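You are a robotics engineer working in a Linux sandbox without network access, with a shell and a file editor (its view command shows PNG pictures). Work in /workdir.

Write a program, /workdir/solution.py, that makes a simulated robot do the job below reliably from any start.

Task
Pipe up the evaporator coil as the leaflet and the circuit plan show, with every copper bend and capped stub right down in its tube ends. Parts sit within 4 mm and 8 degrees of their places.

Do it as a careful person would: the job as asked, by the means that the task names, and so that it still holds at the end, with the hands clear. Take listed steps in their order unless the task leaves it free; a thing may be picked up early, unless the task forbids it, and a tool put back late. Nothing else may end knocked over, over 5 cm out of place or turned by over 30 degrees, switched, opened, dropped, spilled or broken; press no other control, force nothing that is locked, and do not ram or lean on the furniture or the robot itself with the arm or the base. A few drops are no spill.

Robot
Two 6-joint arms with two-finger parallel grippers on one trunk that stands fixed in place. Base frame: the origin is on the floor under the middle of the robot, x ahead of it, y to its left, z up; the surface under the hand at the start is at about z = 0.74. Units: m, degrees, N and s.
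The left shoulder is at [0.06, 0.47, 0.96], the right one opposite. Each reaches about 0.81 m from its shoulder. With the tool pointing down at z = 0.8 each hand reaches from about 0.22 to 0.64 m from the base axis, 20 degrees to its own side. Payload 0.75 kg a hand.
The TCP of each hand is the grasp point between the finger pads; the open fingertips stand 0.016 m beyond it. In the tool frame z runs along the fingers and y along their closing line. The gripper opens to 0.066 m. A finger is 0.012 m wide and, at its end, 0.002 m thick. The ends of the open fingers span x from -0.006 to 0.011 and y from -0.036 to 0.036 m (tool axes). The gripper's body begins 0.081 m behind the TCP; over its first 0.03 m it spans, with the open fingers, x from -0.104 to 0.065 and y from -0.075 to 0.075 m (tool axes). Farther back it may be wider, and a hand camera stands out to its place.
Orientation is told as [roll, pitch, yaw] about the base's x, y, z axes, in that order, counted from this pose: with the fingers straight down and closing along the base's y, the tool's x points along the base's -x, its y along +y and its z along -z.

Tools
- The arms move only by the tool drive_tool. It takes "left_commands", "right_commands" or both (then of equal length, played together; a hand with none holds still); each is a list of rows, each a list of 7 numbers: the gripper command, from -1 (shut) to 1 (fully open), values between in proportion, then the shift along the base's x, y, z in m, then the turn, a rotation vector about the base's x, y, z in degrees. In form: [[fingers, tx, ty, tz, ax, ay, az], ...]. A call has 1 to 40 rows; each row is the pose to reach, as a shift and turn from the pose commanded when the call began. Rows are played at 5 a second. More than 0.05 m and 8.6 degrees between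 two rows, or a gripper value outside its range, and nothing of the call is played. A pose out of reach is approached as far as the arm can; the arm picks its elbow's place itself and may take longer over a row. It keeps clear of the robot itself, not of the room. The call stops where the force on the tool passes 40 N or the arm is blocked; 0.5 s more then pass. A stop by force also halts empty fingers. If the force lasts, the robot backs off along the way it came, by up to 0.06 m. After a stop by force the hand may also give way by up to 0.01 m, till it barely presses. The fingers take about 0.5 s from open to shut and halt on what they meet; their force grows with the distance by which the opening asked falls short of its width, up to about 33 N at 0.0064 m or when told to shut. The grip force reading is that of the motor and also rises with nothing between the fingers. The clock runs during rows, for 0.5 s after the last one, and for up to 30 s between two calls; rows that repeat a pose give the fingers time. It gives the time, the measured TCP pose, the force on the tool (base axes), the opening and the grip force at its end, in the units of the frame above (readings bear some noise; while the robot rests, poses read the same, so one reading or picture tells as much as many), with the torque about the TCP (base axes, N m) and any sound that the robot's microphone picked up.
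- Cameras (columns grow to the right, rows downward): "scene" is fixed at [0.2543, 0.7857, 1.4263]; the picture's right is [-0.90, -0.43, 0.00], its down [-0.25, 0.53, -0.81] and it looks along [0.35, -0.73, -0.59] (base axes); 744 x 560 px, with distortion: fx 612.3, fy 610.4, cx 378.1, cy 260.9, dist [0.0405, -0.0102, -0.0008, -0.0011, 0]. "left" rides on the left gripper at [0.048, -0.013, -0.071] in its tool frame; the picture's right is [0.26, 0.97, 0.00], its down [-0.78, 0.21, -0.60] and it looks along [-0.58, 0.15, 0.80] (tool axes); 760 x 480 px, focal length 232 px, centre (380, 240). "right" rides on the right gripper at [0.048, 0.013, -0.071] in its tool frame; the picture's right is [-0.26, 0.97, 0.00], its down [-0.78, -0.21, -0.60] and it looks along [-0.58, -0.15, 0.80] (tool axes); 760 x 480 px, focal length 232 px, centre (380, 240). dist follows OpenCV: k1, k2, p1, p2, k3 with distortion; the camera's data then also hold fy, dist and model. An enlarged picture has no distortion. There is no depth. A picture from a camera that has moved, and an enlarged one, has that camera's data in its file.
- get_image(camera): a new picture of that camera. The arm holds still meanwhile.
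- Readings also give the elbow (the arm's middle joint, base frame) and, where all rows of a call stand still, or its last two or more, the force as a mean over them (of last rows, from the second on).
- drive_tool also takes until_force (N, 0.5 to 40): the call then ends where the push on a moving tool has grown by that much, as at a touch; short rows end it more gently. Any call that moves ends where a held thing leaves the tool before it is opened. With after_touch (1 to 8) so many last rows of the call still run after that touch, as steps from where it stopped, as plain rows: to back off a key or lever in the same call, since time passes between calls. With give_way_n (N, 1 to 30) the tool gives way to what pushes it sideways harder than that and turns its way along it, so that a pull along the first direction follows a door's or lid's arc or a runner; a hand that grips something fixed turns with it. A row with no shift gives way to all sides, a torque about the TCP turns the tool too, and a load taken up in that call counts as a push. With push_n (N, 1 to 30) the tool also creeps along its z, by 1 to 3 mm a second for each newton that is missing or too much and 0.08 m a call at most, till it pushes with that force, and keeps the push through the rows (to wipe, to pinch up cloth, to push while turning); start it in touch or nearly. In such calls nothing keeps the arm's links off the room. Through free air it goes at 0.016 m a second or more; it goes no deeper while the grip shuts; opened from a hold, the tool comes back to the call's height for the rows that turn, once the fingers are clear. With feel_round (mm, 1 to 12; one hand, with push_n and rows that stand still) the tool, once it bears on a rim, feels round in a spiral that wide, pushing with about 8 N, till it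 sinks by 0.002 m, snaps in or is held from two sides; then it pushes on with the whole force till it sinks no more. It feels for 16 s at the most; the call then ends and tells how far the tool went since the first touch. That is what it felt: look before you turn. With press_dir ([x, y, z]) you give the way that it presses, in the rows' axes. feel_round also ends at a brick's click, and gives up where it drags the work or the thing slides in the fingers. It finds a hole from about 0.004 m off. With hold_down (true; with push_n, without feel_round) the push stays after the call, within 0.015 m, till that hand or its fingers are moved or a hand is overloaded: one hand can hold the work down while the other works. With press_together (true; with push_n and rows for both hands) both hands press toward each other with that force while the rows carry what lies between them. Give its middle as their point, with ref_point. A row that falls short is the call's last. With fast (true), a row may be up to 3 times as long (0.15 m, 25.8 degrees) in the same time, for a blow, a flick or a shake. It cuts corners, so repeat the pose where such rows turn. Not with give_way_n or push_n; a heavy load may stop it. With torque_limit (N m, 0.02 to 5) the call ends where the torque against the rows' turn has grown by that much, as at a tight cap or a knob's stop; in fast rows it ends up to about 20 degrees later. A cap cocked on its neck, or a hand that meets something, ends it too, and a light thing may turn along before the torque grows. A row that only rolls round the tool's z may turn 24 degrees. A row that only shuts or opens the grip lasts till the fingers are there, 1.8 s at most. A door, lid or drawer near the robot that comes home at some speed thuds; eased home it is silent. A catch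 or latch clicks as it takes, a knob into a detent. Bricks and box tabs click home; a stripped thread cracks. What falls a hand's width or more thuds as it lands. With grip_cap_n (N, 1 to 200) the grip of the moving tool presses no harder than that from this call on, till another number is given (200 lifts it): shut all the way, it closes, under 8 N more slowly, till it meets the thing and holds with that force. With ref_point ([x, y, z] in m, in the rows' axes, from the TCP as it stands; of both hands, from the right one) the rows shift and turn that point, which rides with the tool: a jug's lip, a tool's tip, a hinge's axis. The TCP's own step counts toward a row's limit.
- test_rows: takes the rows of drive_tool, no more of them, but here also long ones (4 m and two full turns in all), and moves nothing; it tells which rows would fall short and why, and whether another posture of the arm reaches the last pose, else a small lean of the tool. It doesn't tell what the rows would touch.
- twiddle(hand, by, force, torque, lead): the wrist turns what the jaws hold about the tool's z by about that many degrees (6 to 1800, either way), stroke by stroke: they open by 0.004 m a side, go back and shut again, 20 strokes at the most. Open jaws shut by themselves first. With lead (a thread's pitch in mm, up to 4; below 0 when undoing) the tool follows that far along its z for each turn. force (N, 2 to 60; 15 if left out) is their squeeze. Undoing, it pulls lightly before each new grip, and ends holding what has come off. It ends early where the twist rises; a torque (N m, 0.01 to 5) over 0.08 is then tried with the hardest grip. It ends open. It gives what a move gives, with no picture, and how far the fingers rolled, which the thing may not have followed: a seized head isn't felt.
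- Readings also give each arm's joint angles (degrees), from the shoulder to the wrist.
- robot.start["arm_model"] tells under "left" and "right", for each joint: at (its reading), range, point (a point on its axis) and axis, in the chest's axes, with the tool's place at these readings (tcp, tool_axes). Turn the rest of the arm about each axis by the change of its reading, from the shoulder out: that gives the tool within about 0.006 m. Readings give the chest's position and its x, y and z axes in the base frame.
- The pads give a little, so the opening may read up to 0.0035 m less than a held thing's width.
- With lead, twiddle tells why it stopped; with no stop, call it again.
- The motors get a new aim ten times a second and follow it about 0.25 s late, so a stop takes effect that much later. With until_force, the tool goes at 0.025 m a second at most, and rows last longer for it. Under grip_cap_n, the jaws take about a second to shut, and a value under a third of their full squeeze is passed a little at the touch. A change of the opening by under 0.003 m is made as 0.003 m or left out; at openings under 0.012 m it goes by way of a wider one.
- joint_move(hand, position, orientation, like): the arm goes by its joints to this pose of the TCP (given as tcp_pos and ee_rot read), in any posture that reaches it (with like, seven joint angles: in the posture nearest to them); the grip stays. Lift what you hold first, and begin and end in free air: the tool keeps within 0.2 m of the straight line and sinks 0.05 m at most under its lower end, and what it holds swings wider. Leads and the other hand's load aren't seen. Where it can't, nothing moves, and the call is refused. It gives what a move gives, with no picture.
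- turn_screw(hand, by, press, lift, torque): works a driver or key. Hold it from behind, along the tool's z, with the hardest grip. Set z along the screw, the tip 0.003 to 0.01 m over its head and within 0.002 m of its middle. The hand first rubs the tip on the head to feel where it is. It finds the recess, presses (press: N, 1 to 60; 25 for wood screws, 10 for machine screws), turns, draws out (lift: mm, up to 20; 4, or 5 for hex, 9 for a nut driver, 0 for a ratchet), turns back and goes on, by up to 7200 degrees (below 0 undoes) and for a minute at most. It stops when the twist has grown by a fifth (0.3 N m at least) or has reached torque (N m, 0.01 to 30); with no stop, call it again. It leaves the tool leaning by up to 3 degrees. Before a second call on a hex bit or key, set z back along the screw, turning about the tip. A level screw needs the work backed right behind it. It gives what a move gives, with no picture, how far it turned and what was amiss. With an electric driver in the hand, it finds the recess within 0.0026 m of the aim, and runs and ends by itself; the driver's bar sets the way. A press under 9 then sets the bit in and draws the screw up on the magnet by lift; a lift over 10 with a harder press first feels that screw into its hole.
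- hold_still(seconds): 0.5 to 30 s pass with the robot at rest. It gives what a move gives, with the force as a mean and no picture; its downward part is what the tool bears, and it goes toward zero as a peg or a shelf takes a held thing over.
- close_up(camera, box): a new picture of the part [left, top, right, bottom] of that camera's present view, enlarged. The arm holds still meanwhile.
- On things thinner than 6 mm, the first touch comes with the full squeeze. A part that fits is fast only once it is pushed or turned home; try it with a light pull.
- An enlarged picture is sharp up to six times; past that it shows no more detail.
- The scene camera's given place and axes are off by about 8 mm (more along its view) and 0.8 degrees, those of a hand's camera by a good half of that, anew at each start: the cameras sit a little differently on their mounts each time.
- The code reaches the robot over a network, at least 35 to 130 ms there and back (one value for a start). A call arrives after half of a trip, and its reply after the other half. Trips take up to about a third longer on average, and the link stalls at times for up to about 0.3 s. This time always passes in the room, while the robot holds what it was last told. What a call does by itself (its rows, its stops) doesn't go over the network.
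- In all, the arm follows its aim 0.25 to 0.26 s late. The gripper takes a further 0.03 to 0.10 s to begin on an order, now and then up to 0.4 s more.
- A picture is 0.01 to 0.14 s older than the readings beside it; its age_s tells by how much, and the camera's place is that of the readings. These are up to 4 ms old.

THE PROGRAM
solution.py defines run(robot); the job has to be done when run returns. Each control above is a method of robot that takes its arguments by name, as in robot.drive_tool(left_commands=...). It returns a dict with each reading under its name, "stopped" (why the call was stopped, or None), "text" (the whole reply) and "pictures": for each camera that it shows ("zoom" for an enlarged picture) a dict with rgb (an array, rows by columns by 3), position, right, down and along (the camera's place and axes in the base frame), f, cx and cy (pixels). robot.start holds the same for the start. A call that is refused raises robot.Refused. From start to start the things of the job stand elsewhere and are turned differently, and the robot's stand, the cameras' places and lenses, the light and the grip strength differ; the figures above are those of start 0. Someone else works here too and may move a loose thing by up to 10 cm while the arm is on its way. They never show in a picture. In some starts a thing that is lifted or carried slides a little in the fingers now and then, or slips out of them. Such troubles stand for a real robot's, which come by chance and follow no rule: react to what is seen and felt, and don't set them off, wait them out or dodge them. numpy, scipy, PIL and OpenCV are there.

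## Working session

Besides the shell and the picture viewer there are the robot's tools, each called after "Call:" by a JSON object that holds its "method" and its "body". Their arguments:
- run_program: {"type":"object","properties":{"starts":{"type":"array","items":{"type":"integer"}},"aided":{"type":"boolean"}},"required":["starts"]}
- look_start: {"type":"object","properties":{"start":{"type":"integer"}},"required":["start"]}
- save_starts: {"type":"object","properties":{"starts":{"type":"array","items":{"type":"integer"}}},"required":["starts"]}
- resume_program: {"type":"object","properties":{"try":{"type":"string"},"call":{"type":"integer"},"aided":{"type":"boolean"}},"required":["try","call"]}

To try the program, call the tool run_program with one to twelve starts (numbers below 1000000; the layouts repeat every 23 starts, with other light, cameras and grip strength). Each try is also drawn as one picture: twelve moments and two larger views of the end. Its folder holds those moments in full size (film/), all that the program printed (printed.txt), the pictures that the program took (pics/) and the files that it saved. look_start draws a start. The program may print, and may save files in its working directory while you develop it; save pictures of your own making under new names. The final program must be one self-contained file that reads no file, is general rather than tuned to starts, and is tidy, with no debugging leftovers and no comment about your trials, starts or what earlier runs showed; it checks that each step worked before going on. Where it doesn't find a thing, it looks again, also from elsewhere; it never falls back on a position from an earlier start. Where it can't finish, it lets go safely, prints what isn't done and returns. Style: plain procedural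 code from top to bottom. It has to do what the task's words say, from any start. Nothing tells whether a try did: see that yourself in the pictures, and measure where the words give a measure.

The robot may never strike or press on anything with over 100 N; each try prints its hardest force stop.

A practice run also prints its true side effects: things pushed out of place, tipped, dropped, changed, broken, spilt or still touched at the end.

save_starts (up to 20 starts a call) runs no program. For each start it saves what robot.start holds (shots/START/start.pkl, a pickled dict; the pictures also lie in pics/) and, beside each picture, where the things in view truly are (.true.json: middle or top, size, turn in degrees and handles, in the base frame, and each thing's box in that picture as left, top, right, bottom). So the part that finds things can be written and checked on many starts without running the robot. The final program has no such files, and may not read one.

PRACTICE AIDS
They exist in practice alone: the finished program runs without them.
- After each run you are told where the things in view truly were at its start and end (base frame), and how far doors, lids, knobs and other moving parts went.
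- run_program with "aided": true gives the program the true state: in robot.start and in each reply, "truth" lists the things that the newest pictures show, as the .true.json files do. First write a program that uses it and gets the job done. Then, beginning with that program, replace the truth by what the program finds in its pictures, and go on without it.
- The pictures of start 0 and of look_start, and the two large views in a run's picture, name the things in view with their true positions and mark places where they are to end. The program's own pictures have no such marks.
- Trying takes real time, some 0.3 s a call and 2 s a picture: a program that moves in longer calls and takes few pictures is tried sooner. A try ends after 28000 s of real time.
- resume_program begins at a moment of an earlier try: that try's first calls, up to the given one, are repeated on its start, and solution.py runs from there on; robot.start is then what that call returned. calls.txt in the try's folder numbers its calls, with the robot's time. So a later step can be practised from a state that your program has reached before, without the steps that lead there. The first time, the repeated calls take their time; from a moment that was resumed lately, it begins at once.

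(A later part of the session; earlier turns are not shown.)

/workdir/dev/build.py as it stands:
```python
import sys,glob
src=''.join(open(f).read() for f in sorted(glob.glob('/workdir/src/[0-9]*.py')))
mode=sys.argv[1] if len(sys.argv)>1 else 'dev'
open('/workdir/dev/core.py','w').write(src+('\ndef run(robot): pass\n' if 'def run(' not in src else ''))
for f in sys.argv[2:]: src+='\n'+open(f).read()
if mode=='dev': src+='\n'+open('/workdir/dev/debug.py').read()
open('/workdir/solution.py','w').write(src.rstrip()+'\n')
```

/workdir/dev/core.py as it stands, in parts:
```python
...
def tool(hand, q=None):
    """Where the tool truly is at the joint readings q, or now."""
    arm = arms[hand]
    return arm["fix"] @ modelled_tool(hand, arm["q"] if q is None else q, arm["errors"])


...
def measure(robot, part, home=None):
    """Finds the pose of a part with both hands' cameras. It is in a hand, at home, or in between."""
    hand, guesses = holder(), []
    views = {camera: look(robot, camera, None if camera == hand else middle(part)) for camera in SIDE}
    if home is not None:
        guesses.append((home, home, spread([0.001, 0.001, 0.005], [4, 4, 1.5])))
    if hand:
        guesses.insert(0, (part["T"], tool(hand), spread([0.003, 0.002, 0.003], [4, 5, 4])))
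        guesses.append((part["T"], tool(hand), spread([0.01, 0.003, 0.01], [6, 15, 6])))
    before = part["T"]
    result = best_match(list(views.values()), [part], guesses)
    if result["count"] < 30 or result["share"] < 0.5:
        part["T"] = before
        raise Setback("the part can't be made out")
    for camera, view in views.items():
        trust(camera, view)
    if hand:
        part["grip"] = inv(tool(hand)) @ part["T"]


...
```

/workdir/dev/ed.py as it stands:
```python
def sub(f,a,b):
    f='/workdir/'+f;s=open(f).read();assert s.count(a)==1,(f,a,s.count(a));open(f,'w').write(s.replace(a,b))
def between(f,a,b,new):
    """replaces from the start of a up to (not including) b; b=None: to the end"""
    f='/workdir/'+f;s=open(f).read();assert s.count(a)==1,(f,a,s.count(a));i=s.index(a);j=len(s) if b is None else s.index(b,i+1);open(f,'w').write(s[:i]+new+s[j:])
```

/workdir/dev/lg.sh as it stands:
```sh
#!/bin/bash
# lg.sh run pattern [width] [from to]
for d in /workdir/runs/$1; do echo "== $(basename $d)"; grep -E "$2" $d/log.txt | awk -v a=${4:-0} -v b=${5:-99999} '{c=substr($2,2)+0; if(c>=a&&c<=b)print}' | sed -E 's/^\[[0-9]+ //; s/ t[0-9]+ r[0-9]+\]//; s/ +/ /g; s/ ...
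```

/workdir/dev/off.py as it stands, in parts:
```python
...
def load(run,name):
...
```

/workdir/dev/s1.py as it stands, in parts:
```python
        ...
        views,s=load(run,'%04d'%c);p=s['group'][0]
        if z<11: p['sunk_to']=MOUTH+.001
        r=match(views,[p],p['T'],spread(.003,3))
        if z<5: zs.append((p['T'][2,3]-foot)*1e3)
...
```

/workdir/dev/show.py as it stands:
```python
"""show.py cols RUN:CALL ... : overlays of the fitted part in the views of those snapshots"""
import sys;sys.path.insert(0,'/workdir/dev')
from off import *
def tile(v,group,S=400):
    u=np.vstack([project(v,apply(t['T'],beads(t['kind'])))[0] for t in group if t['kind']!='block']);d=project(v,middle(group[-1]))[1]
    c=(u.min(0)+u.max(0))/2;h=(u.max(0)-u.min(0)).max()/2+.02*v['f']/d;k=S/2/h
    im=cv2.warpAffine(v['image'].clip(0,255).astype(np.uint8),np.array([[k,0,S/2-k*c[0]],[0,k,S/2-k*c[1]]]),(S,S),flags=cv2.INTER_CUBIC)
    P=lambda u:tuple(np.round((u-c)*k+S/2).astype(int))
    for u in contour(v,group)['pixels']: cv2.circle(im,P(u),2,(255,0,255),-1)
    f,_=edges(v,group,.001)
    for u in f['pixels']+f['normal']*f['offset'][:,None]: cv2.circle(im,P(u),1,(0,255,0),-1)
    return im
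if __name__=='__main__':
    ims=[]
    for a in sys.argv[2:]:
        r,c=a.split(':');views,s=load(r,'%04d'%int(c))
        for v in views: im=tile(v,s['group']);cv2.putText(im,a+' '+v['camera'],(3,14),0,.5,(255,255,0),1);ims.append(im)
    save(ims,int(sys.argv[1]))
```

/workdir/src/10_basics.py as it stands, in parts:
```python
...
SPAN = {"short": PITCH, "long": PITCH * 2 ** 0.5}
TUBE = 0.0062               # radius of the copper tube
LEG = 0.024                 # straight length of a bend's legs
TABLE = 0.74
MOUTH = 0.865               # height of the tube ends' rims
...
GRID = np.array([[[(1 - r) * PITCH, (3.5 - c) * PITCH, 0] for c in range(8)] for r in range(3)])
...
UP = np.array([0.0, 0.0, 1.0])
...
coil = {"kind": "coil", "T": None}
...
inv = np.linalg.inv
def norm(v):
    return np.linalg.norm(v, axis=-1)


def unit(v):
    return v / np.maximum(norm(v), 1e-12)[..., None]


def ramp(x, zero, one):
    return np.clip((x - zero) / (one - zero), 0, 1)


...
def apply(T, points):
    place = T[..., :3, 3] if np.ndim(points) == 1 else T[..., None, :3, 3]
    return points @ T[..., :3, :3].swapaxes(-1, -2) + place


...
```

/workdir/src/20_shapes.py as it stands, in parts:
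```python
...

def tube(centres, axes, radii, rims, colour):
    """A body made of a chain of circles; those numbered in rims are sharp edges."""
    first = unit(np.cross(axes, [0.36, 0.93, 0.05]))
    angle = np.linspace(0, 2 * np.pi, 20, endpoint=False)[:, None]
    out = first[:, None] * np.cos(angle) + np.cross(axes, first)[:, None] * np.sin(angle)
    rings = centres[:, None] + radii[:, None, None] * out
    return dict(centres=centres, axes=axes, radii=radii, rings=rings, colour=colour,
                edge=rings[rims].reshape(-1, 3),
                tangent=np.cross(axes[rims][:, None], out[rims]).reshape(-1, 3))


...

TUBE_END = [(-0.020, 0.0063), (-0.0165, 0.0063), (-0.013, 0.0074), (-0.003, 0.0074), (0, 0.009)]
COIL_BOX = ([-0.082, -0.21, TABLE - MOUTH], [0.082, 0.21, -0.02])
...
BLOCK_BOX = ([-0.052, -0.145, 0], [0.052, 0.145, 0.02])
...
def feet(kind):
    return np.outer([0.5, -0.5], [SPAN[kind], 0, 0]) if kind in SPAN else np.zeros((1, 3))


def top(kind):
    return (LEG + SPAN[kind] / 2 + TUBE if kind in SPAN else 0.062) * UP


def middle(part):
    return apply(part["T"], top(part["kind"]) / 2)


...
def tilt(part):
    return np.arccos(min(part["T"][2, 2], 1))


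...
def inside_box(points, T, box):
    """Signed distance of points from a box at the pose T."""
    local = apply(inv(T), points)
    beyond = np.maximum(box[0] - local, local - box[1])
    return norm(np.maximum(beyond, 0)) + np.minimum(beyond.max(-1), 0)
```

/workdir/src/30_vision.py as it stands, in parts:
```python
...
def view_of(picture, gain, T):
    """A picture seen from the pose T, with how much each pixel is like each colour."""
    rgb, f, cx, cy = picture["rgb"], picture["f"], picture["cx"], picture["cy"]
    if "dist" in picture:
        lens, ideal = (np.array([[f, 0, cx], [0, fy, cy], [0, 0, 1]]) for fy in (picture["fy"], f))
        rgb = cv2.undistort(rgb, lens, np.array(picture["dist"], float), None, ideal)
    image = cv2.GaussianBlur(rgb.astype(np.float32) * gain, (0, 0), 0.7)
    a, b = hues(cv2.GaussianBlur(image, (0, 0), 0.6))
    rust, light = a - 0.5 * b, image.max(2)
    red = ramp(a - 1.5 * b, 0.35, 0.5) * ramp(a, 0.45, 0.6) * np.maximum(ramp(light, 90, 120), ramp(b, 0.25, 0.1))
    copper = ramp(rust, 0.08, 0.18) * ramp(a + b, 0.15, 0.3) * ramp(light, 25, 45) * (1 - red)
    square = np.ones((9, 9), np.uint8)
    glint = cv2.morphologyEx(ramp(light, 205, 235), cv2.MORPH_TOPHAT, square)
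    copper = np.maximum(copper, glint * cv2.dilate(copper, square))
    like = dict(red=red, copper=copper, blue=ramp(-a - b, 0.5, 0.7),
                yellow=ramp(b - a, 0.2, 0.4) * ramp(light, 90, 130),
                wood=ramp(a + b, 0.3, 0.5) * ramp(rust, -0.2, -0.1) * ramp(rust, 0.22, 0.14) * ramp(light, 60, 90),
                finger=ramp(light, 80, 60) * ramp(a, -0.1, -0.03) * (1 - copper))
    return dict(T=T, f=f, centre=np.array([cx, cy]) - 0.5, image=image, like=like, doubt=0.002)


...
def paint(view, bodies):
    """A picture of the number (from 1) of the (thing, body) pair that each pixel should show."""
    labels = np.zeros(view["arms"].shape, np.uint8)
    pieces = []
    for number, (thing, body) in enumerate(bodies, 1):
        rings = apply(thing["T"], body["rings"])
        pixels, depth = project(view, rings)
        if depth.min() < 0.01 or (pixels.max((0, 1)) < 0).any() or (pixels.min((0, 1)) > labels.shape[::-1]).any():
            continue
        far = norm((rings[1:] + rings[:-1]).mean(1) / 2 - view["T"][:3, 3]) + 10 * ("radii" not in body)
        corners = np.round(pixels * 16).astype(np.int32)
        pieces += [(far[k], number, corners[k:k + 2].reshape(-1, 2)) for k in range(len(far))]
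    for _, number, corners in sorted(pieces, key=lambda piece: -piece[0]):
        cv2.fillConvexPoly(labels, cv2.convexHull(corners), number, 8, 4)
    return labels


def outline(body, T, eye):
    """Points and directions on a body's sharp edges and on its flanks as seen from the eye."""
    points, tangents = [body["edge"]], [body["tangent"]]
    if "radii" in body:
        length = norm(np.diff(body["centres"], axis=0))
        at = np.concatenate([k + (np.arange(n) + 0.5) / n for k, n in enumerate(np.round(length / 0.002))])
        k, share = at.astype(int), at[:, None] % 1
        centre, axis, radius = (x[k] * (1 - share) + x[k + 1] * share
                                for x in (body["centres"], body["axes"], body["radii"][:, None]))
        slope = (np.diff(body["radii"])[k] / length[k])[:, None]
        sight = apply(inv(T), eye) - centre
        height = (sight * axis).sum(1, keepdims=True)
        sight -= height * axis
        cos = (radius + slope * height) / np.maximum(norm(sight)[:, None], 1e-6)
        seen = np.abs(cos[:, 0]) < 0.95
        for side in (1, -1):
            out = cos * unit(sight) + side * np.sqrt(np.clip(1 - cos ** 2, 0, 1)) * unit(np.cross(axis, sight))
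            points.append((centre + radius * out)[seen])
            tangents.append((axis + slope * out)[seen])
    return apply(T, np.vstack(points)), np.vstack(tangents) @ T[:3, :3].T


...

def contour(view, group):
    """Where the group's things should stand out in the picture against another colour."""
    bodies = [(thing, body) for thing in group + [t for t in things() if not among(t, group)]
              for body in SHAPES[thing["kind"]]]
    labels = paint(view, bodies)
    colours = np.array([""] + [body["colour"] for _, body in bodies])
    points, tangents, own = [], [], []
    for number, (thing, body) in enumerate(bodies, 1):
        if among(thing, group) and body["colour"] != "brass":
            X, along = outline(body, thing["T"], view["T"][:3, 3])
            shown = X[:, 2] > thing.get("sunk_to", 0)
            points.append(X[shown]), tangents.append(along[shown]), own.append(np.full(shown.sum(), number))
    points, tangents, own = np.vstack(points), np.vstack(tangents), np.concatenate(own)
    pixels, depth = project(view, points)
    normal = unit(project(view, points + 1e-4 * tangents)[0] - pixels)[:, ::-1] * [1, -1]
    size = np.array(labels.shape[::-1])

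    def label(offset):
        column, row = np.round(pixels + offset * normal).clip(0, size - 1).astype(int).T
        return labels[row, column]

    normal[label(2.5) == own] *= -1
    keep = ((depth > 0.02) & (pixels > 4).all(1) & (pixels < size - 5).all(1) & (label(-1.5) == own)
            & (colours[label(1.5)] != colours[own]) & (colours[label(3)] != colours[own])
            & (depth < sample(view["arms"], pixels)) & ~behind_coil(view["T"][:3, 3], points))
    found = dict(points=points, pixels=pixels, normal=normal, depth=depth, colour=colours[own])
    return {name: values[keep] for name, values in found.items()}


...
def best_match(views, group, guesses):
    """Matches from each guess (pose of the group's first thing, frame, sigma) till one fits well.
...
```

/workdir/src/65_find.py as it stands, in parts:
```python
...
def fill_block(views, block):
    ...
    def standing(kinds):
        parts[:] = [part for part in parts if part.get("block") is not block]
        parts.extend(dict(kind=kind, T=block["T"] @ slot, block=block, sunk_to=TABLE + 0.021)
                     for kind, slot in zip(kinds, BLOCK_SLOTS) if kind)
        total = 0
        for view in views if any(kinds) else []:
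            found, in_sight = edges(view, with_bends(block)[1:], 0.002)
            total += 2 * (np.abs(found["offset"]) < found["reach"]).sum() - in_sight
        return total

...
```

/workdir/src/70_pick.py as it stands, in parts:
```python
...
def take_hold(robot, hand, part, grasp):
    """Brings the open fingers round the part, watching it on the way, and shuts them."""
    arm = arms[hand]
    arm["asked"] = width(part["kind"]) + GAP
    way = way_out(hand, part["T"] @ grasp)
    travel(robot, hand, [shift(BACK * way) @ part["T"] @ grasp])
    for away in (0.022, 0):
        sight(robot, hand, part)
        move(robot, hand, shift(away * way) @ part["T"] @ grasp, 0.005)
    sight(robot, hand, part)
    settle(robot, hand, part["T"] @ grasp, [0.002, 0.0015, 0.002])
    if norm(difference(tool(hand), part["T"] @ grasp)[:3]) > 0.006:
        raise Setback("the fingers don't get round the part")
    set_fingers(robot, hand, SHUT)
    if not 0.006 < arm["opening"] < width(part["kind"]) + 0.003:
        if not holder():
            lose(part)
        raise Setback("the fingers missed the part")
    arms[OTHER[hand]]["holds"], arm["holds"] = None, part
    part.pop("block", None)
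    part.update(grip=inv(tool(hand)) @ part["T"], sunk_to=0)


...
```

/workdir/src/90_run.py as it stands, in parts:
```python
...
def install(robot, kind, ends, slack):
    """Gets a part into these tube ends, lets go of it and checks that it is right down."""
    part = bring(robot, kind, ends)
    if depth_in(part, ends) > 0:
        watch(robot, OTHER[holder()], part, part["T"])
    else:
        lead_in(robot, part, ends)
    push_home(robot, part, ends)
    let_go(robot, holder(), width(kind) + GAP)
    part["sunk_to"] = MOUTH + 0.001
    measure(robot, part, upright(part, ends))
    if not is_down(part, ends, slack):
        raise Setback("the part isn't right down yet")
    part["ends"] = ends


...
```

View /tmp/m.png

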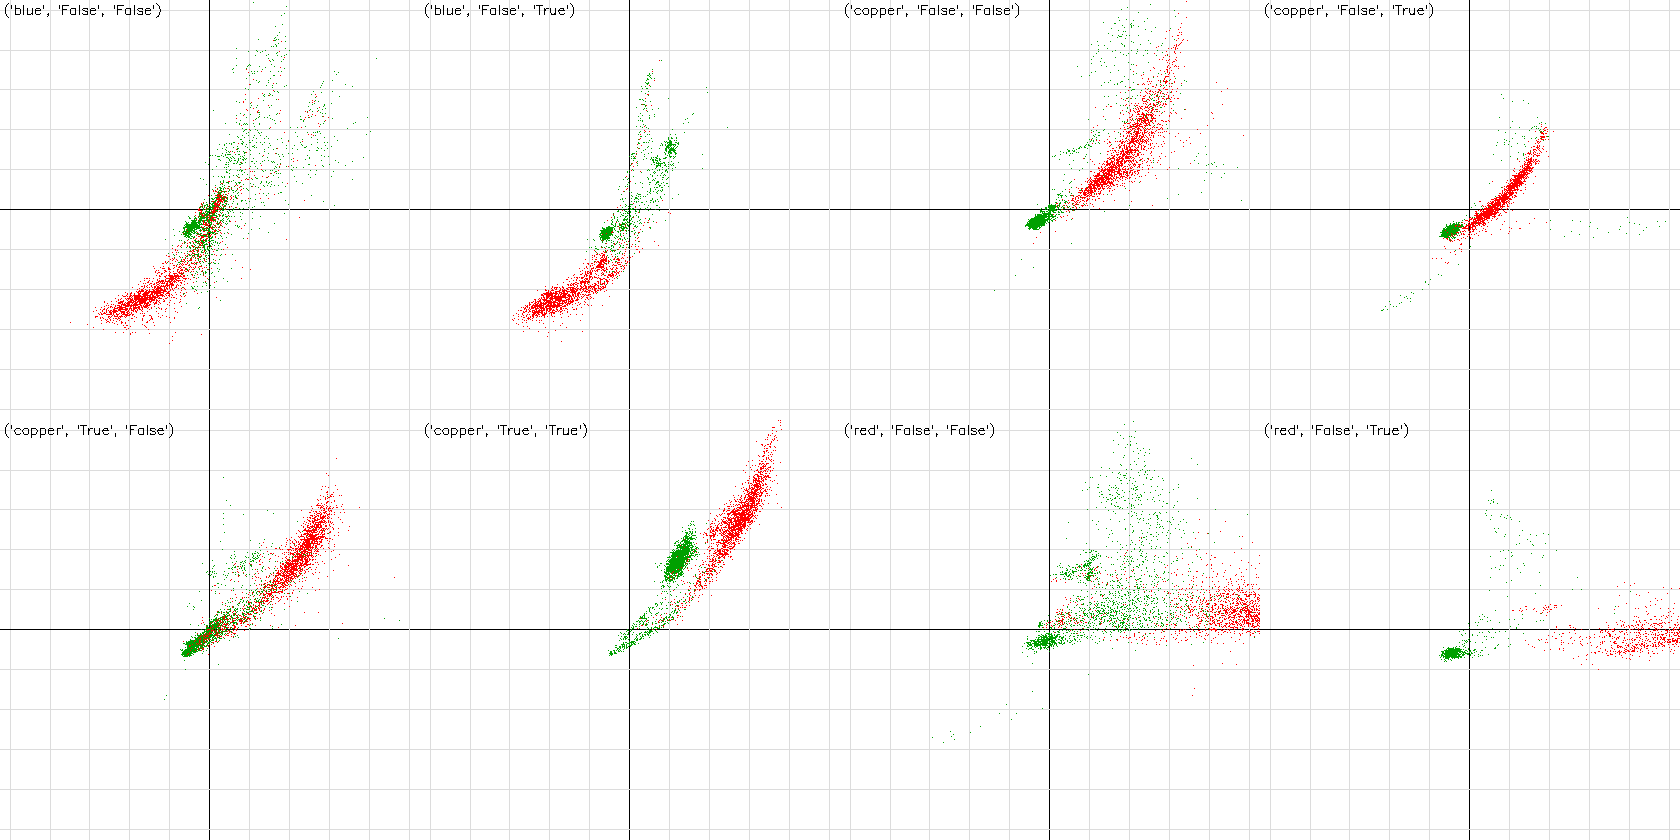

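```bash
cd /workdir && cat > dev/bench.py <<'E'
"""bench.py runs... : repeats every best_match of single parts and compares with the truth"""
import sys;sys.path.insert(0,'/workdir/dev')
from off import *
from multiprocessing import Pool
def one(job):
    run,f=job;views,s=load(run,f.split('/')[-1][1:-4]);p=s['group'][0];old=p['T']
    for x,T in zip(s['group']+views,s['before']): x['T']=T
    r=best_match(views,[p],s['guesses'])
    L=[t for t in s['truth'] or [] if ('bend' in t['name'] or 'stub' in t['name']) and 'block' not in t['name']] or [dict(centre=apply(old,top(p['kind'])/2),tilt=tilt(dict(T=old))*57.3)]
    t=min(L,key=lambda t:norm(np.array(t['centre'])-middle(p)))
    return run,int(f.split('/')[-1][1:5]),p['kind'] in SPAN,min(len(views),2),r['count'],r['share'],(np.array(t['centre'])-middle(p))*1e3,tilt(p)*57.3-t['tilt']
jobs=[(run,f) for run in sys.argv[1:] for f in sorted(glob.glob(f'runs/{run}/s*_*.pkl')) if f.split('_')[-1][:-4] in('red','blue','short','long')]
R=Pool(2).map(one,jobs,4);off={run:np.median([r[6] for r in R if r[0]==run],0) for run in sys.argv[1:]}
for b in(True,False):
    for n in(1,2):
        S=[r for r in R if r[2]==b and r[3]==n];P=lambda x,q:np.percentile(x,q)
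        print('bend' if b else 'stub',n,len(S),'count',P([r[4] for r in S],[0,5,50]),'share',P([r[5] for r in S],[0,5,50]),'err',P([norm(r[6]-off[r[0]]) for r in S],[50,95,100]),'tilt',P([abs(r[7]) for r in S],[50,95,100]))
print(' '.join('%s:%d(%d %.2f e%.0f t%.0f)'%(r[0],r[1],r[4],r[5],norm(r[6]-off[r[0]]),r[7]) for r in R if r[5]<.55 or norm(r[6]-off[r[0]])>4.5 or abs(r[7])>3.5))
E
export OMP_NUM_THREADS=1; time python3 dev/bench.py 012_start0 012_start1 012_start5 012_start9
python3 - <<'E'
import sys;sys.path.insert(0,'dev')
from ed import *
V='src/30_vision.py'
sub(V,'''    copper = np.maximum(copper, glint * cv2.dilate(copper, square))
    like = dict(red=red, copper=copper, blue=ramp(-a - b, 0.5, 0.7),
''','''    dull = 0.6 * ramp(rust, 0.03, 0.12) * ramp(np.abs(b), 0.2, 0.1) * ramp(light, 45, 70) * (1 - red)
    copper = np.max([copper, dull, glint * cv2.dilate(copper, square)], 0)
    like = dict(red=red, copper=copper, blue=ramp(b, -0.16, -0.34),
''')
sub(V,'''        if depth.min() < 0.01 or (pixels.max((0, 1)) < 0).any() or (pixels.min((0, 1)) > labels.shape[::-1]).any():
            continue
''','''        if (pixels.max((0, 1)) < 0).any() or (pixels.min((0, 1)) > labels.shape[::-1]).any():
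            continue
''')
sub(V,'''for k in range(len(far))]''','''for k in range(len(far))
                   if depth[k:k + 2].min() > 0.004]''')
sub(V,'''def contour(view, group):''','''def sunk(points):
    """Whether points of a part are down in a tube end or in a block."""
    local = apply(inv(coil["T"]), points)
    in_tube = (local[:, 2] < 0.001) & (norm(local[:, None, :2] - GRID.reshape(-1, 3)[:, :2]).min(1) < 0.01)
    return np.any([in_tube] + [inside_box(points, block["T"], BLOCK_BOX) < 0.001 for block in blocks], 0)


def contour(view, group):''')
sub(V,'''            shown = X[:, 2] > thing.get("sunk_to", 0)
''','''            shown = np.full(len(X), True) if thing["kind"] in ("coil", "block") else ~sunk(X)
''')
sub('src/65_find.py',''', block=block, sunk_to=TABLE + 0.021)''',''', block=block)''')
sub('src/70_pick.py','''    part.update(grip=inv(tool(hand)) @ part["T"], sunk_to=0)''','''    part["grip"] = inv(tool(hand)) @ part["T"]''')
sub('src/90_run.py','''    part["sunk_to"] = MOUTH + 0.001
''','')
E
python3 dev/build.py dev;  python3 dev/bench.py 012_start0 012_start1 012_start5 012_start9
```

```text
bend 1 111 count [42. 46. 56.] share [0.8  0.86 0.94] err [2.14 3.79 4.  ] tilt [1.37 2.55 3.54]
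bend 2 265 count [ 45.  65. 109.] share [0.62 0.82 0.96] err [0.84 1.93 3.22] tilt [0.37 2.48 6.25]
stub 1 53 count [22.  23.6 53. ] share [0.28 0.31 0.79] err [1.64 3.51 3.72] tilt [0.16 0.69 1.16]
stub 2 100 count [20.  34.8 74.5] share [0.27 0.51 0.81] err [1.12 2.71 5.59] tilt [0.43 2.59 6.79]
012_start0:205(77 0.71 e3 t6) 012_start0:510(84 0.95 e4 t4) 012_start0:540(90 0.94 e2 t4) 012_start0:565(50 0.51 e2 t0) 012_start0:577(39 0.50 e3 t-0) 012_start0:584(35 0.55 e3 t0) 012_start0:591(31 0.50 e3 t-1) 012_start0:641(54 0.79 e6 t-7) 012_start1:590(77 0.88 e1 t4) 012_start1:630(22 0.51 e1 t-1) 012_start1:673(41 0.51 e1 t-0) 012_start1:680(20 0.27 e2 t3) 012_start5:506(26 0.34 e1 t0) 012_start5:517(23 0.30 e2 t0) 012_start5:530(27 0.39 e1 t0) 012_start5:541(25 0.32 e1 t0) 012_start5:552(22 0.30 e1 t0) 012_start5:563(24 0.31 e2 t0) 012_start5:575(27 0.38 e2 t0) 012_start5:586(22 0.28 e1 t0) 012_start5:599(38 0.50 e2 t0) 012_start9:131(73 0.90 e1 t4)
bend 1 111 count [44. 48. 57.] share [0.79 0.84 0.94] err [2.13 3.78 4.23] tilt [1.31 2.5  3.75]
bend 2 265 count [ 41.  63. 112.] share [0.81 0.88 0.97] err [0.85 1.91 2.77] tilt [0.36 1.03 2.61]
stub 1 53 count [45.  48.2 69. ] share [0.76 0.78 0.89] err [1.86 3.52 3.68] tilt [0.2  0.81 1.17]
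stub 2 100 count [21.  36.8 74. ] share [0.54 0.67 0.87] err [1.17 2.29 5.43] tilt [0.5  2.56 6.47]
012_start0:506(87 0.95 e4 t4) 012_start0:510(86 0.98 e4 t4) 012_start0:591(33 0.54 e3 t-1) 012_start0:641(65 0.84 e5 t-6)
real	0m27.650s
user	0m49.745s
sys	0m3.913s
```

```bash
cd /workdir && dev/lg.sh "012_start0" "MEAS|press|PICK|watch" 170 596 660; python3 dev/show.py 6 012_start0:616 012_start0:620 012_start0:624 012_start0:632 012_start0:637 012_start0:641
```

```text
== 012_start0
c611 watch left [41 -235 260]
c613 MEAS 83 0.84 off 0.7 z 37.6 tilt 0.4 grip [3.2 -2.8 52.5] TRUE d [-11 -8 -1] tilt 0 foot 0.89
c617 MEAS 76 0.85 off 2.1 z 17.3 tilt 2.2 grip [3 -2.6 52.9] TRUE d [-10 -8 -0] tilt 1 foot 0.87
c621 MEAS 77 0.84 off 2.4 z 16.3 tilt 2.3 grip [2.7 -2.5 53.3] TRUE d [-11 -7 -0] tilt 2 foot 0.869
c625 MEAS 75 0.79 off 2.7 z 14.6 tilt 2.1 grip [2.9 -3.1 53.1] TRUE d [-12 -6 -1] tilt 4 foot 0.866
c629 MEAS 77 0.82 off 1.4 z 19.4 tilt 2.3 grip [2.7 -2.5 53.7] TRUE d [-12 -6 1] tilt 6 foot 0.871
c632 press right 3 err [1.7 0.1 4.8 0.4 -0.5 -0.2] F [-2.2 -0.7 10.0] open 0.0192
c634 MEAS 66 0.80 off 2.5 z 11.2 tilt 1.0 grip [2.7 -2.8 53.8] TRUE d [-12 -5 1] tilt 9 foot 0.863
c635 press right 5 err [6.5 -3.7 9.1 0.4 -1 -0.7] F [8.2 4.1 14.3] open 0.0192
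c636 press right 10 err [7 -4.2 8.2 0.7 -1.4 -0.8] F [7.8 1.6 19.6] open 0.0192
c637 press right 14 err [6.9 -4.4 8.1 0.7 -1.3 -0.8] F [0.2 -3.5 19.3] open 0.0192
c638 press right 19 err [7.8 -5.8 6.7 0.4 -1.3 -0.9] F [2.7 -1.8 21.9] open 0.0195
c639 press right 0 err [3.4 -5.2 -5 -0.6 0.4 -0.5] F [0.5 -0.6 -3.5] open 0.0195
c641 MEAS 55 0.76 off 3.0 z 9.7 tilt 23.7 grip [5.6 -7 45.6] TRUE d [-14 -4 1] tilt 32 foot 0.859
c642 press right 5 err [7.3 -7.1 7.8 0.2 -0.7 -0.8] F [9.9 4.9 6.6] open 0.0195
c643 press right 11 err [7 -6.7 3 0.1 -0.9 -0.9] F [1.5 -2.4 13.3] open 0.0195
c644 press right 16 err [7.1 -6.4 2.7 -0.1 -1 -0.8] F [3.0 -1.3 17.5] open 0.0195
c645 press right 22 err [7.1 -5.5 2.1 -0.3 -0.9 -0.4] F [-0.1 -2.9 20.7] open 0.0195
c646 press right 0 err [-0.3 -0 0.3 -0.1 0 -0] F [0.3 0.9 -0.9] open 0.0195
c648 MEAS 50 0.89 off 2.1 z 4.6 tilt 8.2 grip [5.5 -5.5 43] TRUE d [-11 -7 -2] tilt 11 foot 0.854
c649 press right 5 err [4 -2.5 2.3 -0.1 -0.7 -0.2] F [5.1 3.5 9.9] open 0.0195
c650 press right 12 err [4 -2.5 2.2 -0.1 -0.7 -0.2] F [1.0 0.4 13.1] open 0.0195
c651 press right 18 err [4 -2.5 2 -0.3 -0.7 -0.2] F [-1.3 -3.6 18.8] open 0.0195
c652 press right 25 err [3.8 -2.4 1.4 -0.1 -0.7 -0] F [3.9 1.8 24.2] open 0.0195
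c653 press right 0 err [-0.3 -0.1 0.4 -0.1 0 0] F [-0.3 1.7 0.0] open 0.0195
c655 MEAS 39 0.87 off 0.8 z 1.1 tilt 4.5 grip [5.9 -5.2 42.6] TRUE d [-11 -8 -1] tilt 6 foot 0.852
c659 MEAS 59 0.91 off 0.3 z 1.1 tilt 5.2 grip [5.9 -5.2 42.6] TRUE d [-11 -7 -1] tilt 6 foot 0.852
c659 PICK blue [513 -144 854] [(2 6)] 0.5 right [-3 -0 52] [-0.13 -0.02 -0.99] [0.17 -0.98 -0]Traceback (most recent call last):
  File "/workdir/dev/show.py", line 16, in <module>
    r,c=a.split(':');views,s=load(r,'%04d'%int(c))
                             ~~~~^^^^^^^^^^^^^^^^^
  File "/workdir/dev/off.py", line 9, in load
    run=run if run[0]=='/' else glob.glob(f'/workdir/runs/{run}')[0];s=pickle.load(open(sorted(glob.glob(f'{run}/s{name}*.pkl'))[-1],'rb'))
                                                                                        ~~~~~~~~~~~~~~~~~~~~~~~~~~~~~~~~~~~~~~~~^^^^
IndexError: list index out of range
```

View /tmp/m.jpg

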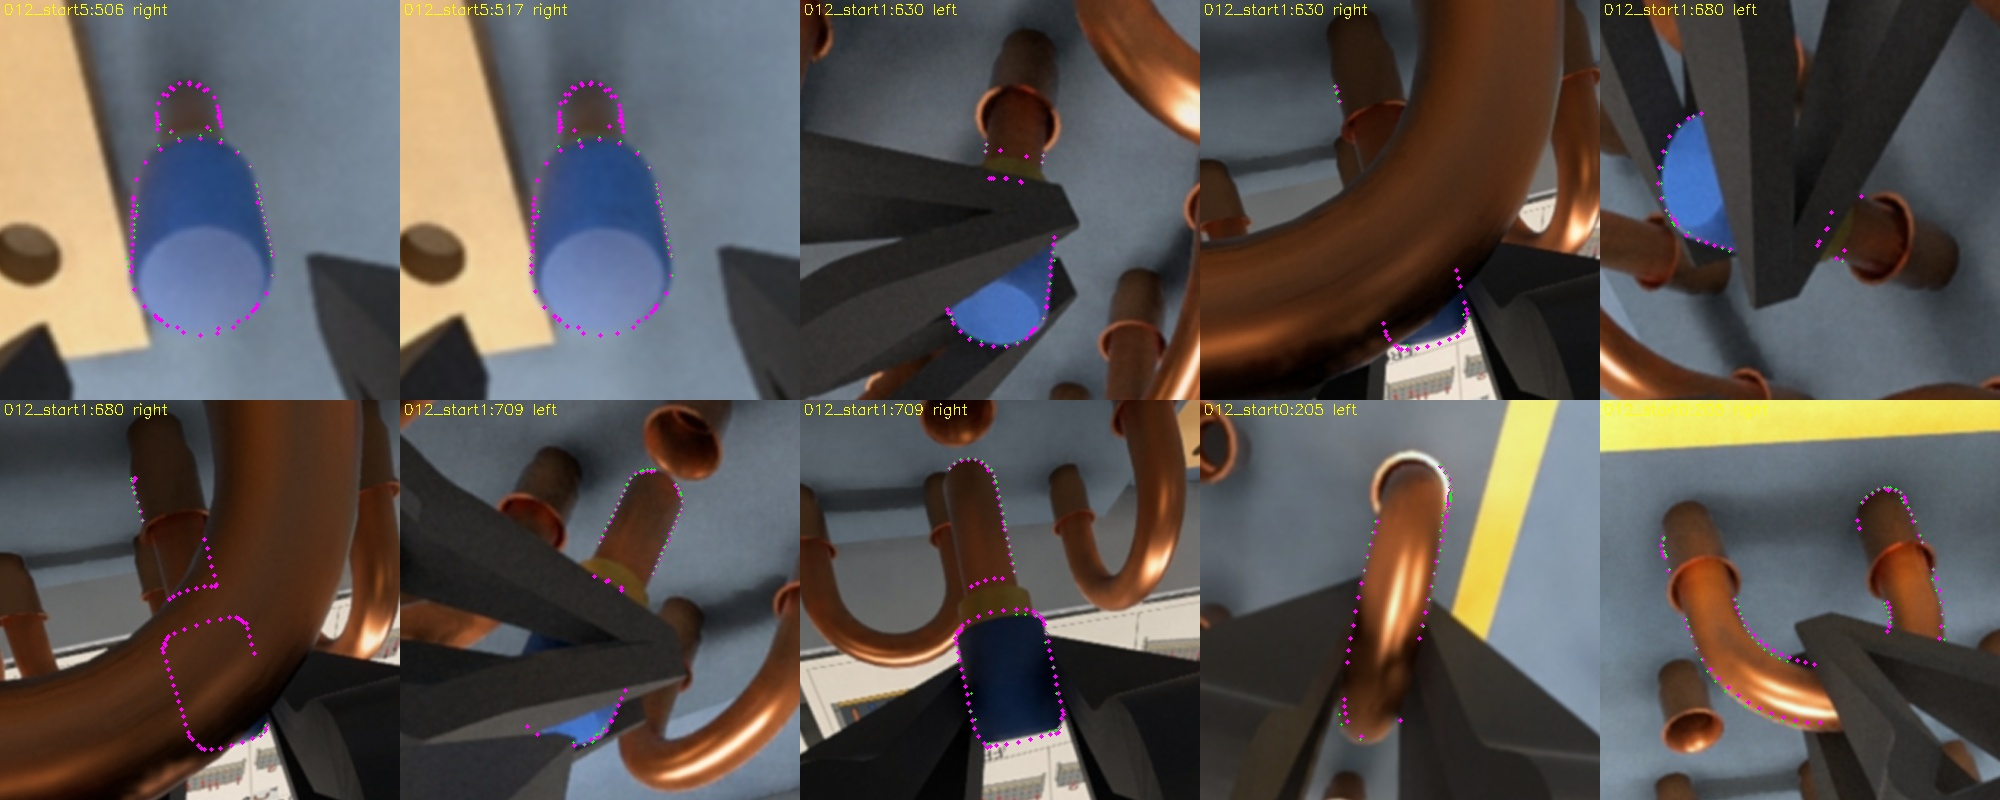

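```bash
cd /workdir && python3 dev/show.py 4 012_start0:617 012_start0:629 012_start0:634 012_start0:641; dev/lg.sh "012_start0" "match|look" 170 614 630
```

```text
== 012_start0
c616 match left 1 522 0.88 [0.1 0.3 -0.2 0.1 0 -0.1] sd [0.35 0.22 0.28 0.05 0.08 0.04]
c616 look left 0.0004 33 fix [-1.2 0.4 -0.6 -0.1 -0.2 0.1]
c617 match right 1 531 0.84 [-0.5 0 -0.1 0 0 0] sd [0.11 0.06 0.11 0.04 0.08 0.02]
c617 look right 0.0004 29 fix [-0.2 -0.2 0 0.1 -0 -0]
c617 match blue 2 76 0.85 [-0.1 -0.1 0.5 -1.3 2.1 -0.1] sd [0.37 0.44 0.48 0.59 0.78 3.96]
c620 match left 1 526 0.87 [-0.2 0.1 -0.1 0 -0.1 0] sd [0.35 0.22 0.28 0.05 0.08 0.04]
c620 look left 0.0004 33 fix [-1.6 0.5 -0.6 -0.1 -0.3 0.1]
c621 match right 1 533 0.81 [0.2 -0.1 -0 0 0 -0] sd [0.11 0.06 0.11 0.04 0.08 0.02]
c621 look right 0.0004 29 fix [0.1 -0.2 -0 0.1 0 -0.1]
c621 match blue 2 77 0.84 [-0.2 0.1 0.3 -1.1 2.1 -0] sd [0.37 0.43 0.46 0.43 0.55 3.97]
c624 match left 1 529 0.87 [0.3 -0 -0 -0 0 -0] sd [0.35 0.22 0.27 0.05 0.08 0.04]
c624 look left 0.0004 33 fix [-1.3 0.5 -0.7 -0.1 -0.2 0.1]
c625 match right 1 543 0.83 [-0.6 -0.5 -1.7 -0.3 0.3 0] sd [0.11 0.06 0.11 0.04 0.08 0.02]
c625 look right 0.0004 29 fix [-0.4 -0.8 -1.6 -0.2 0.3 -0]
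c625 match blue 2 64 0.77 [0.6 -0.1 -0.9 0.9 -1.2 0] sd [0.38 0.45 0.48 0.63 0.88 3.95]
c625 match blue 2 rough 74 0.80 [0.7 0.1 -0.3 -0.9 1.4 -0] sd [0.38 0.45 0.45 0.36 0.56 3.95]
c625 match blue 2 rough 75 0.79 [0.7 0.1 -0.2 -1.1 1.7 0] sd [0.38 0.56 0.45 0.33 0.6 5.93]
c628 match left 1 539 0.88 [0.1 0 0 0 -0 0] sd [0.35 0.22 0.27 0.05 0.08 0.04]
c628 look left 0.0004 33 fix [-1.4 0.5 -0.7 -0.1 -0.3 0.1]
c629 match right 1 564 0.82 [0 0.5 1.3 0.3 -0.4 0] sd [0.12 0.06 0.11 0.03 0.08 0.02]
c629 look right 0.0004 29 fix [-0.2 -0.2 -0.3 0.1 -0.1 -0]
c629 match blue 2 70 0.77 [-0.5 -0.4 -0 0.7 -1.6 -0.1] sd [0.39 0.43 0.45 0.64 0.96 3.96]
c629 match blue 2 rough 76 0.76 [-0.5 -0.4 -0.1 1.2 -2.2 -0] sd [0.39 0.42 0.46 0.65 0.93 3.97]
c629 match blue 2 rough 77 0.82 [-0.5 -0.3 0.6 -1.5 1.6 -0] sd [0.39 0.51 0.44 0.55 0.74 5.94]
```

View /tmp/m.jpg

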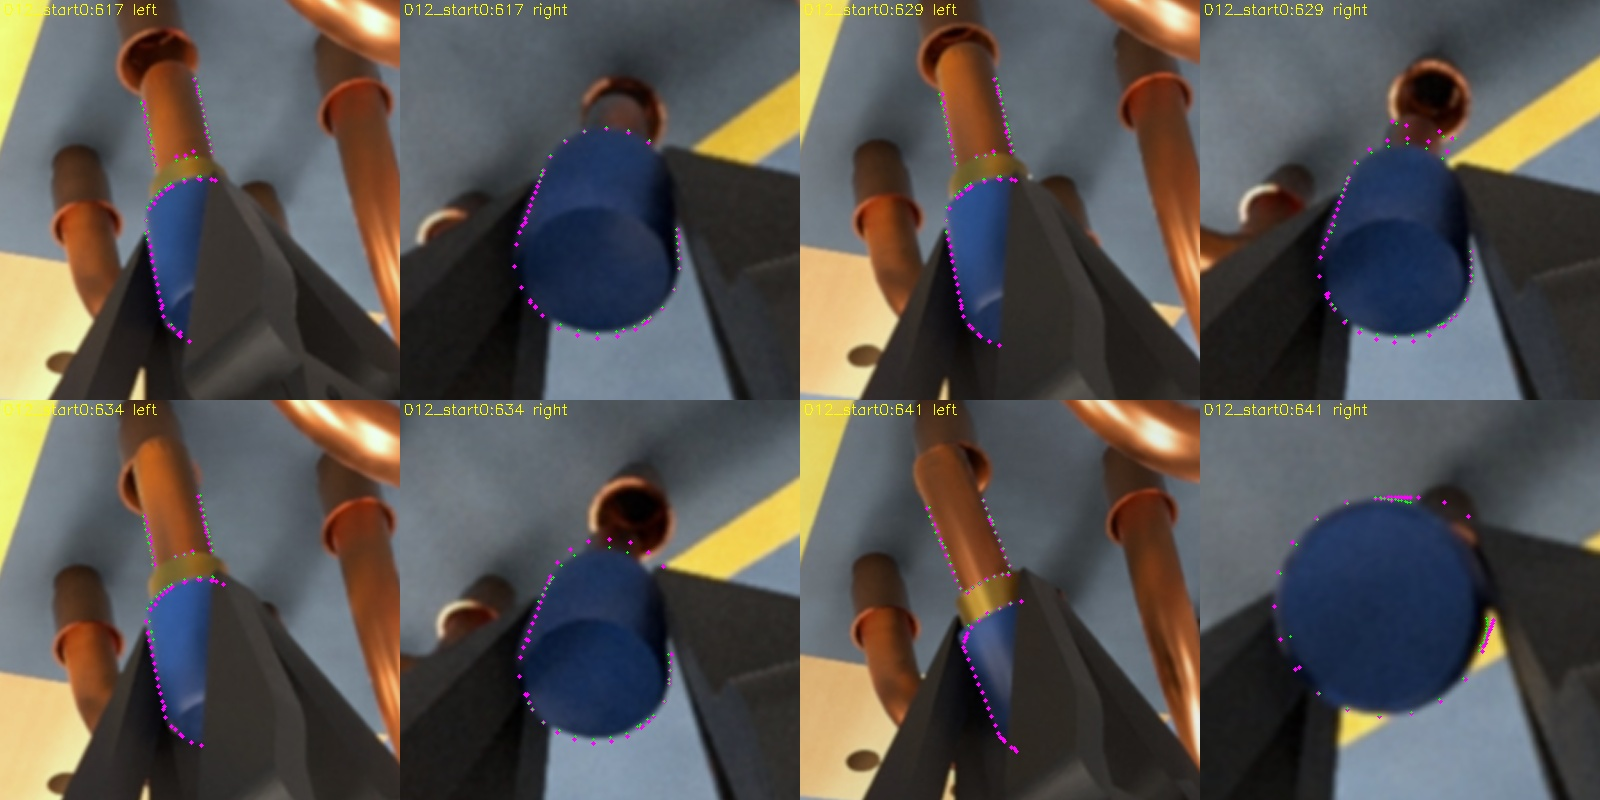

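```bash
cd /workdir && python3 - <<'E'
import sys;sys.path.insert(0,'dev')
from ed import *
S='src/20_shapes.py'
between(S,'def tube(','TUBE_END =','''def tube(centres, axes, radii, colour):
    """A body made of a chain of circles. Its sharp edges come with the normals of their two faces."""
    first = unit(np.cross(axes, [0.36, 0.93, 0.05]))
    angle = np.linspace(0, 2 * np.pi, 28, endpoint=False)[:, None]
    out = first[:, None] * np.cos(angle) + np.cross(axes, first)[:, None] * np.sin(angle)
    rings = centres[:, None] + radii[:, None, None] * out
    flare = np.r_[np.pi / 2, np.arctan2(np.diff(radii), norm(np.diff(centres, axis=0))), -np.pi / 2]
    sharp = np.diff(flare) < -0.01
    faces = [out * np.cos(one)[:, None, None] - (axes * np.sin(one)[:, None])[:, None] for one in (flare[:-1], flare[1:])]
    return dict(centres=centres, axes=axes, radii=radii, rings=rings, colour=colour,
                edge=rings[sharp].reshape(-1, 3), faces=np.array(faces)[:, sharp].reshape(2, -1, 3),
                tangent=np.cross(axes[:, None], out)[sharp].reshape(-1, 3))


def turned(profile, colour, place=np.zeros(3)):
    """An upright round body, from (height, radius) pairs."""
    heights, radii = np.array(profile).T
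    return tube(place + np.outer(heights, UP), np.tile(UP, (len(radii), 1)), radii, colour)


def bend(span):
    """A bend in the x-z plane, its origin midway between its feet."""
    angle = np.r_[0, 0, 0, np.linspace(0, np.pi, 17), np.pi, np.pi, np.pi]
    across, height = span / 2 * np.cos(angle), LEG + span / 2 * np.sin(angle)
    height[:3] = height[:-4:-1] = 0, 0.0016, LEG / 2
    return tube(np.c_[across, 0 * angle, height], np.c_[-np.sin(angle), 0 * angle, np.cos(angle)],
                TUBE - 0.001 * (height == 0), "copper")


def stub(colour):
    return [turned([(0, TUBE - 0.001), (0.0016, TUBE), (0.014, TUBE), (0.028, TUBE)], "copper"),
            turned([(0.028, 0.0088), (0.035, 0.0088)], "brass"),
            turned([(0.035, 0.009), (0.0367, 0.0105), (0.0588, 0.0105), (0.0626, 0.0085)], colour)]


def slab(low, high, colour):
    corners = np.array([[low[0], low[1]], [high[0], low[1]], [high[0], high[1]], [low[0], high[1]]])
    rings = np.array([np.c_[corners, np.full(4, z)] for z in (low[2], high[2])])
    edge, tangent = [], []
    for a, b in zip(rings.reshape(-1, 3), np.roll(rings, 1, 1).reshape(-1, 3)):
        n = int(norm(b - a) / 0.006)
        edge.append(a + np.outer((np.arange(n) + 0.5) / n, b - a))
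        tangent.append(np.tile(unit(b - a), (n, 1)))
    edge, tangent = np.vstack(edge), np.vstack(tangent)
    faces = np.array([np.cross(UP, tangent), np.where(edge[:, 2:] > low[2], UP, -UP)])
    return dict(rings=rings, colour=colour, edge=edge, faces=faces, tangent=tangent)


''')
sub('src/30_vision.py','''    points, tangents = [body["edge"]], [body["tangent"]]
''','''    eye = apply(inv(T), eye)
    on_rim = (body["faces"] * (eye - body["edge"])).sum(2).prod(0) < 0
    points, tangents = [body["edge"][on_rim]], [body["tangent"][on_rim]]
''')
sub('src/30_vision.py','sight = apply(inv(T), eye) - centre','sight = eye - centre')
sub('dev/s1.py',"        if z<11: p['sunk_to']=MOUTH+.001\n",'')
E
export OMP_NUM_THREADS=1; python3 dev/build.py dev;  python3 dev/bench.py 012_start0 012_start1 012_start5 012_start9; python3 dev/s1.py red,blue 1 | grep -v "side     0   nan up     0   nan down     0"
```

```text
bend 1 111 count [44.  48.5 58. ] share [0.78 0.83 0.94] err [2.14 3.79 4.23] tilt [1.33 2.51 3.75]
bend 2 265 count [ 42.   61.4 109. ] share [0.83 0.87 0.97] err [0.82 1.92 2.77] tilt [0.36 0.93 2.37]
stub 1 53 count [46.  47.6 61. ] share [0.75 0.8  0.92] err [1.7  3.51 3.68] tilt [0.16 0.79 1.16]
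stub 2 100 count [22.   34.85 65.  ] share [0.56 0.68 0.89] err [1.04 2.26 5.54] tilt [0.48 2.   6.94]
012_start0:506(87 0.95 e4 t4) 012_start0:510(86 0.97 e4 t4) 012_start0:641(60 0.91 e6 t-7) 012_start1:680(22 0.92 e1 t4) 012_start1:688(81 0.79 e3 t-6)
z-true 0.19403498973902256 0.5932063180236855 16
-1 side   113 -0.10 up     0   nan down   358  0.01
2 side   173 -0.03 up     0   nan down     0   nan
5 side    89 -0.03 up     0   nan down     0   nan
8 side   181 -0.01 up     0   nan down     0   nan
11 side    92 -0.00 up     0   nan down     0   nan
14 side   117 -0.00 up     0   nan down     0   nan
17 side   166  0.02 up     0   nan down     0   nan
20 side    94  0.02 up     0   nan down     0   nan
23 side    22  0.08 up     0   nan down     0   nan
32 side     0   nan up     0   nan down    88 -0.28
35 side   285 -0.03 up     0   nan down   458 -0.06
38 side    97 -0.04 up     0   nan down     0   nan
41 side   167 -0.01 up     0   nan down     0   nan
44 side    74  0.02 up     0   nan down     0   nan
47 side   150  0.03 up     0   nan down     0   nan
50 side    73  0.02 up     0   nan down     0   nan
53 side   158  0.01 up     0   nan down     0   nan
56 side   198  0.01 up    24  0.12 down     0   nan
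59 side     0   nan up   170  0.34 down     0   nan
62 side     0   nan up   531 -0.07 down     0   nan
mm/px 0 0.25 0 0
mm/px 0.25 0.35 433 0.030876586430588892
mm/px 0.35 0.45 1702 -0.01741061708742829
mm/px 0.45 1 114 -0.12053886485469203
```

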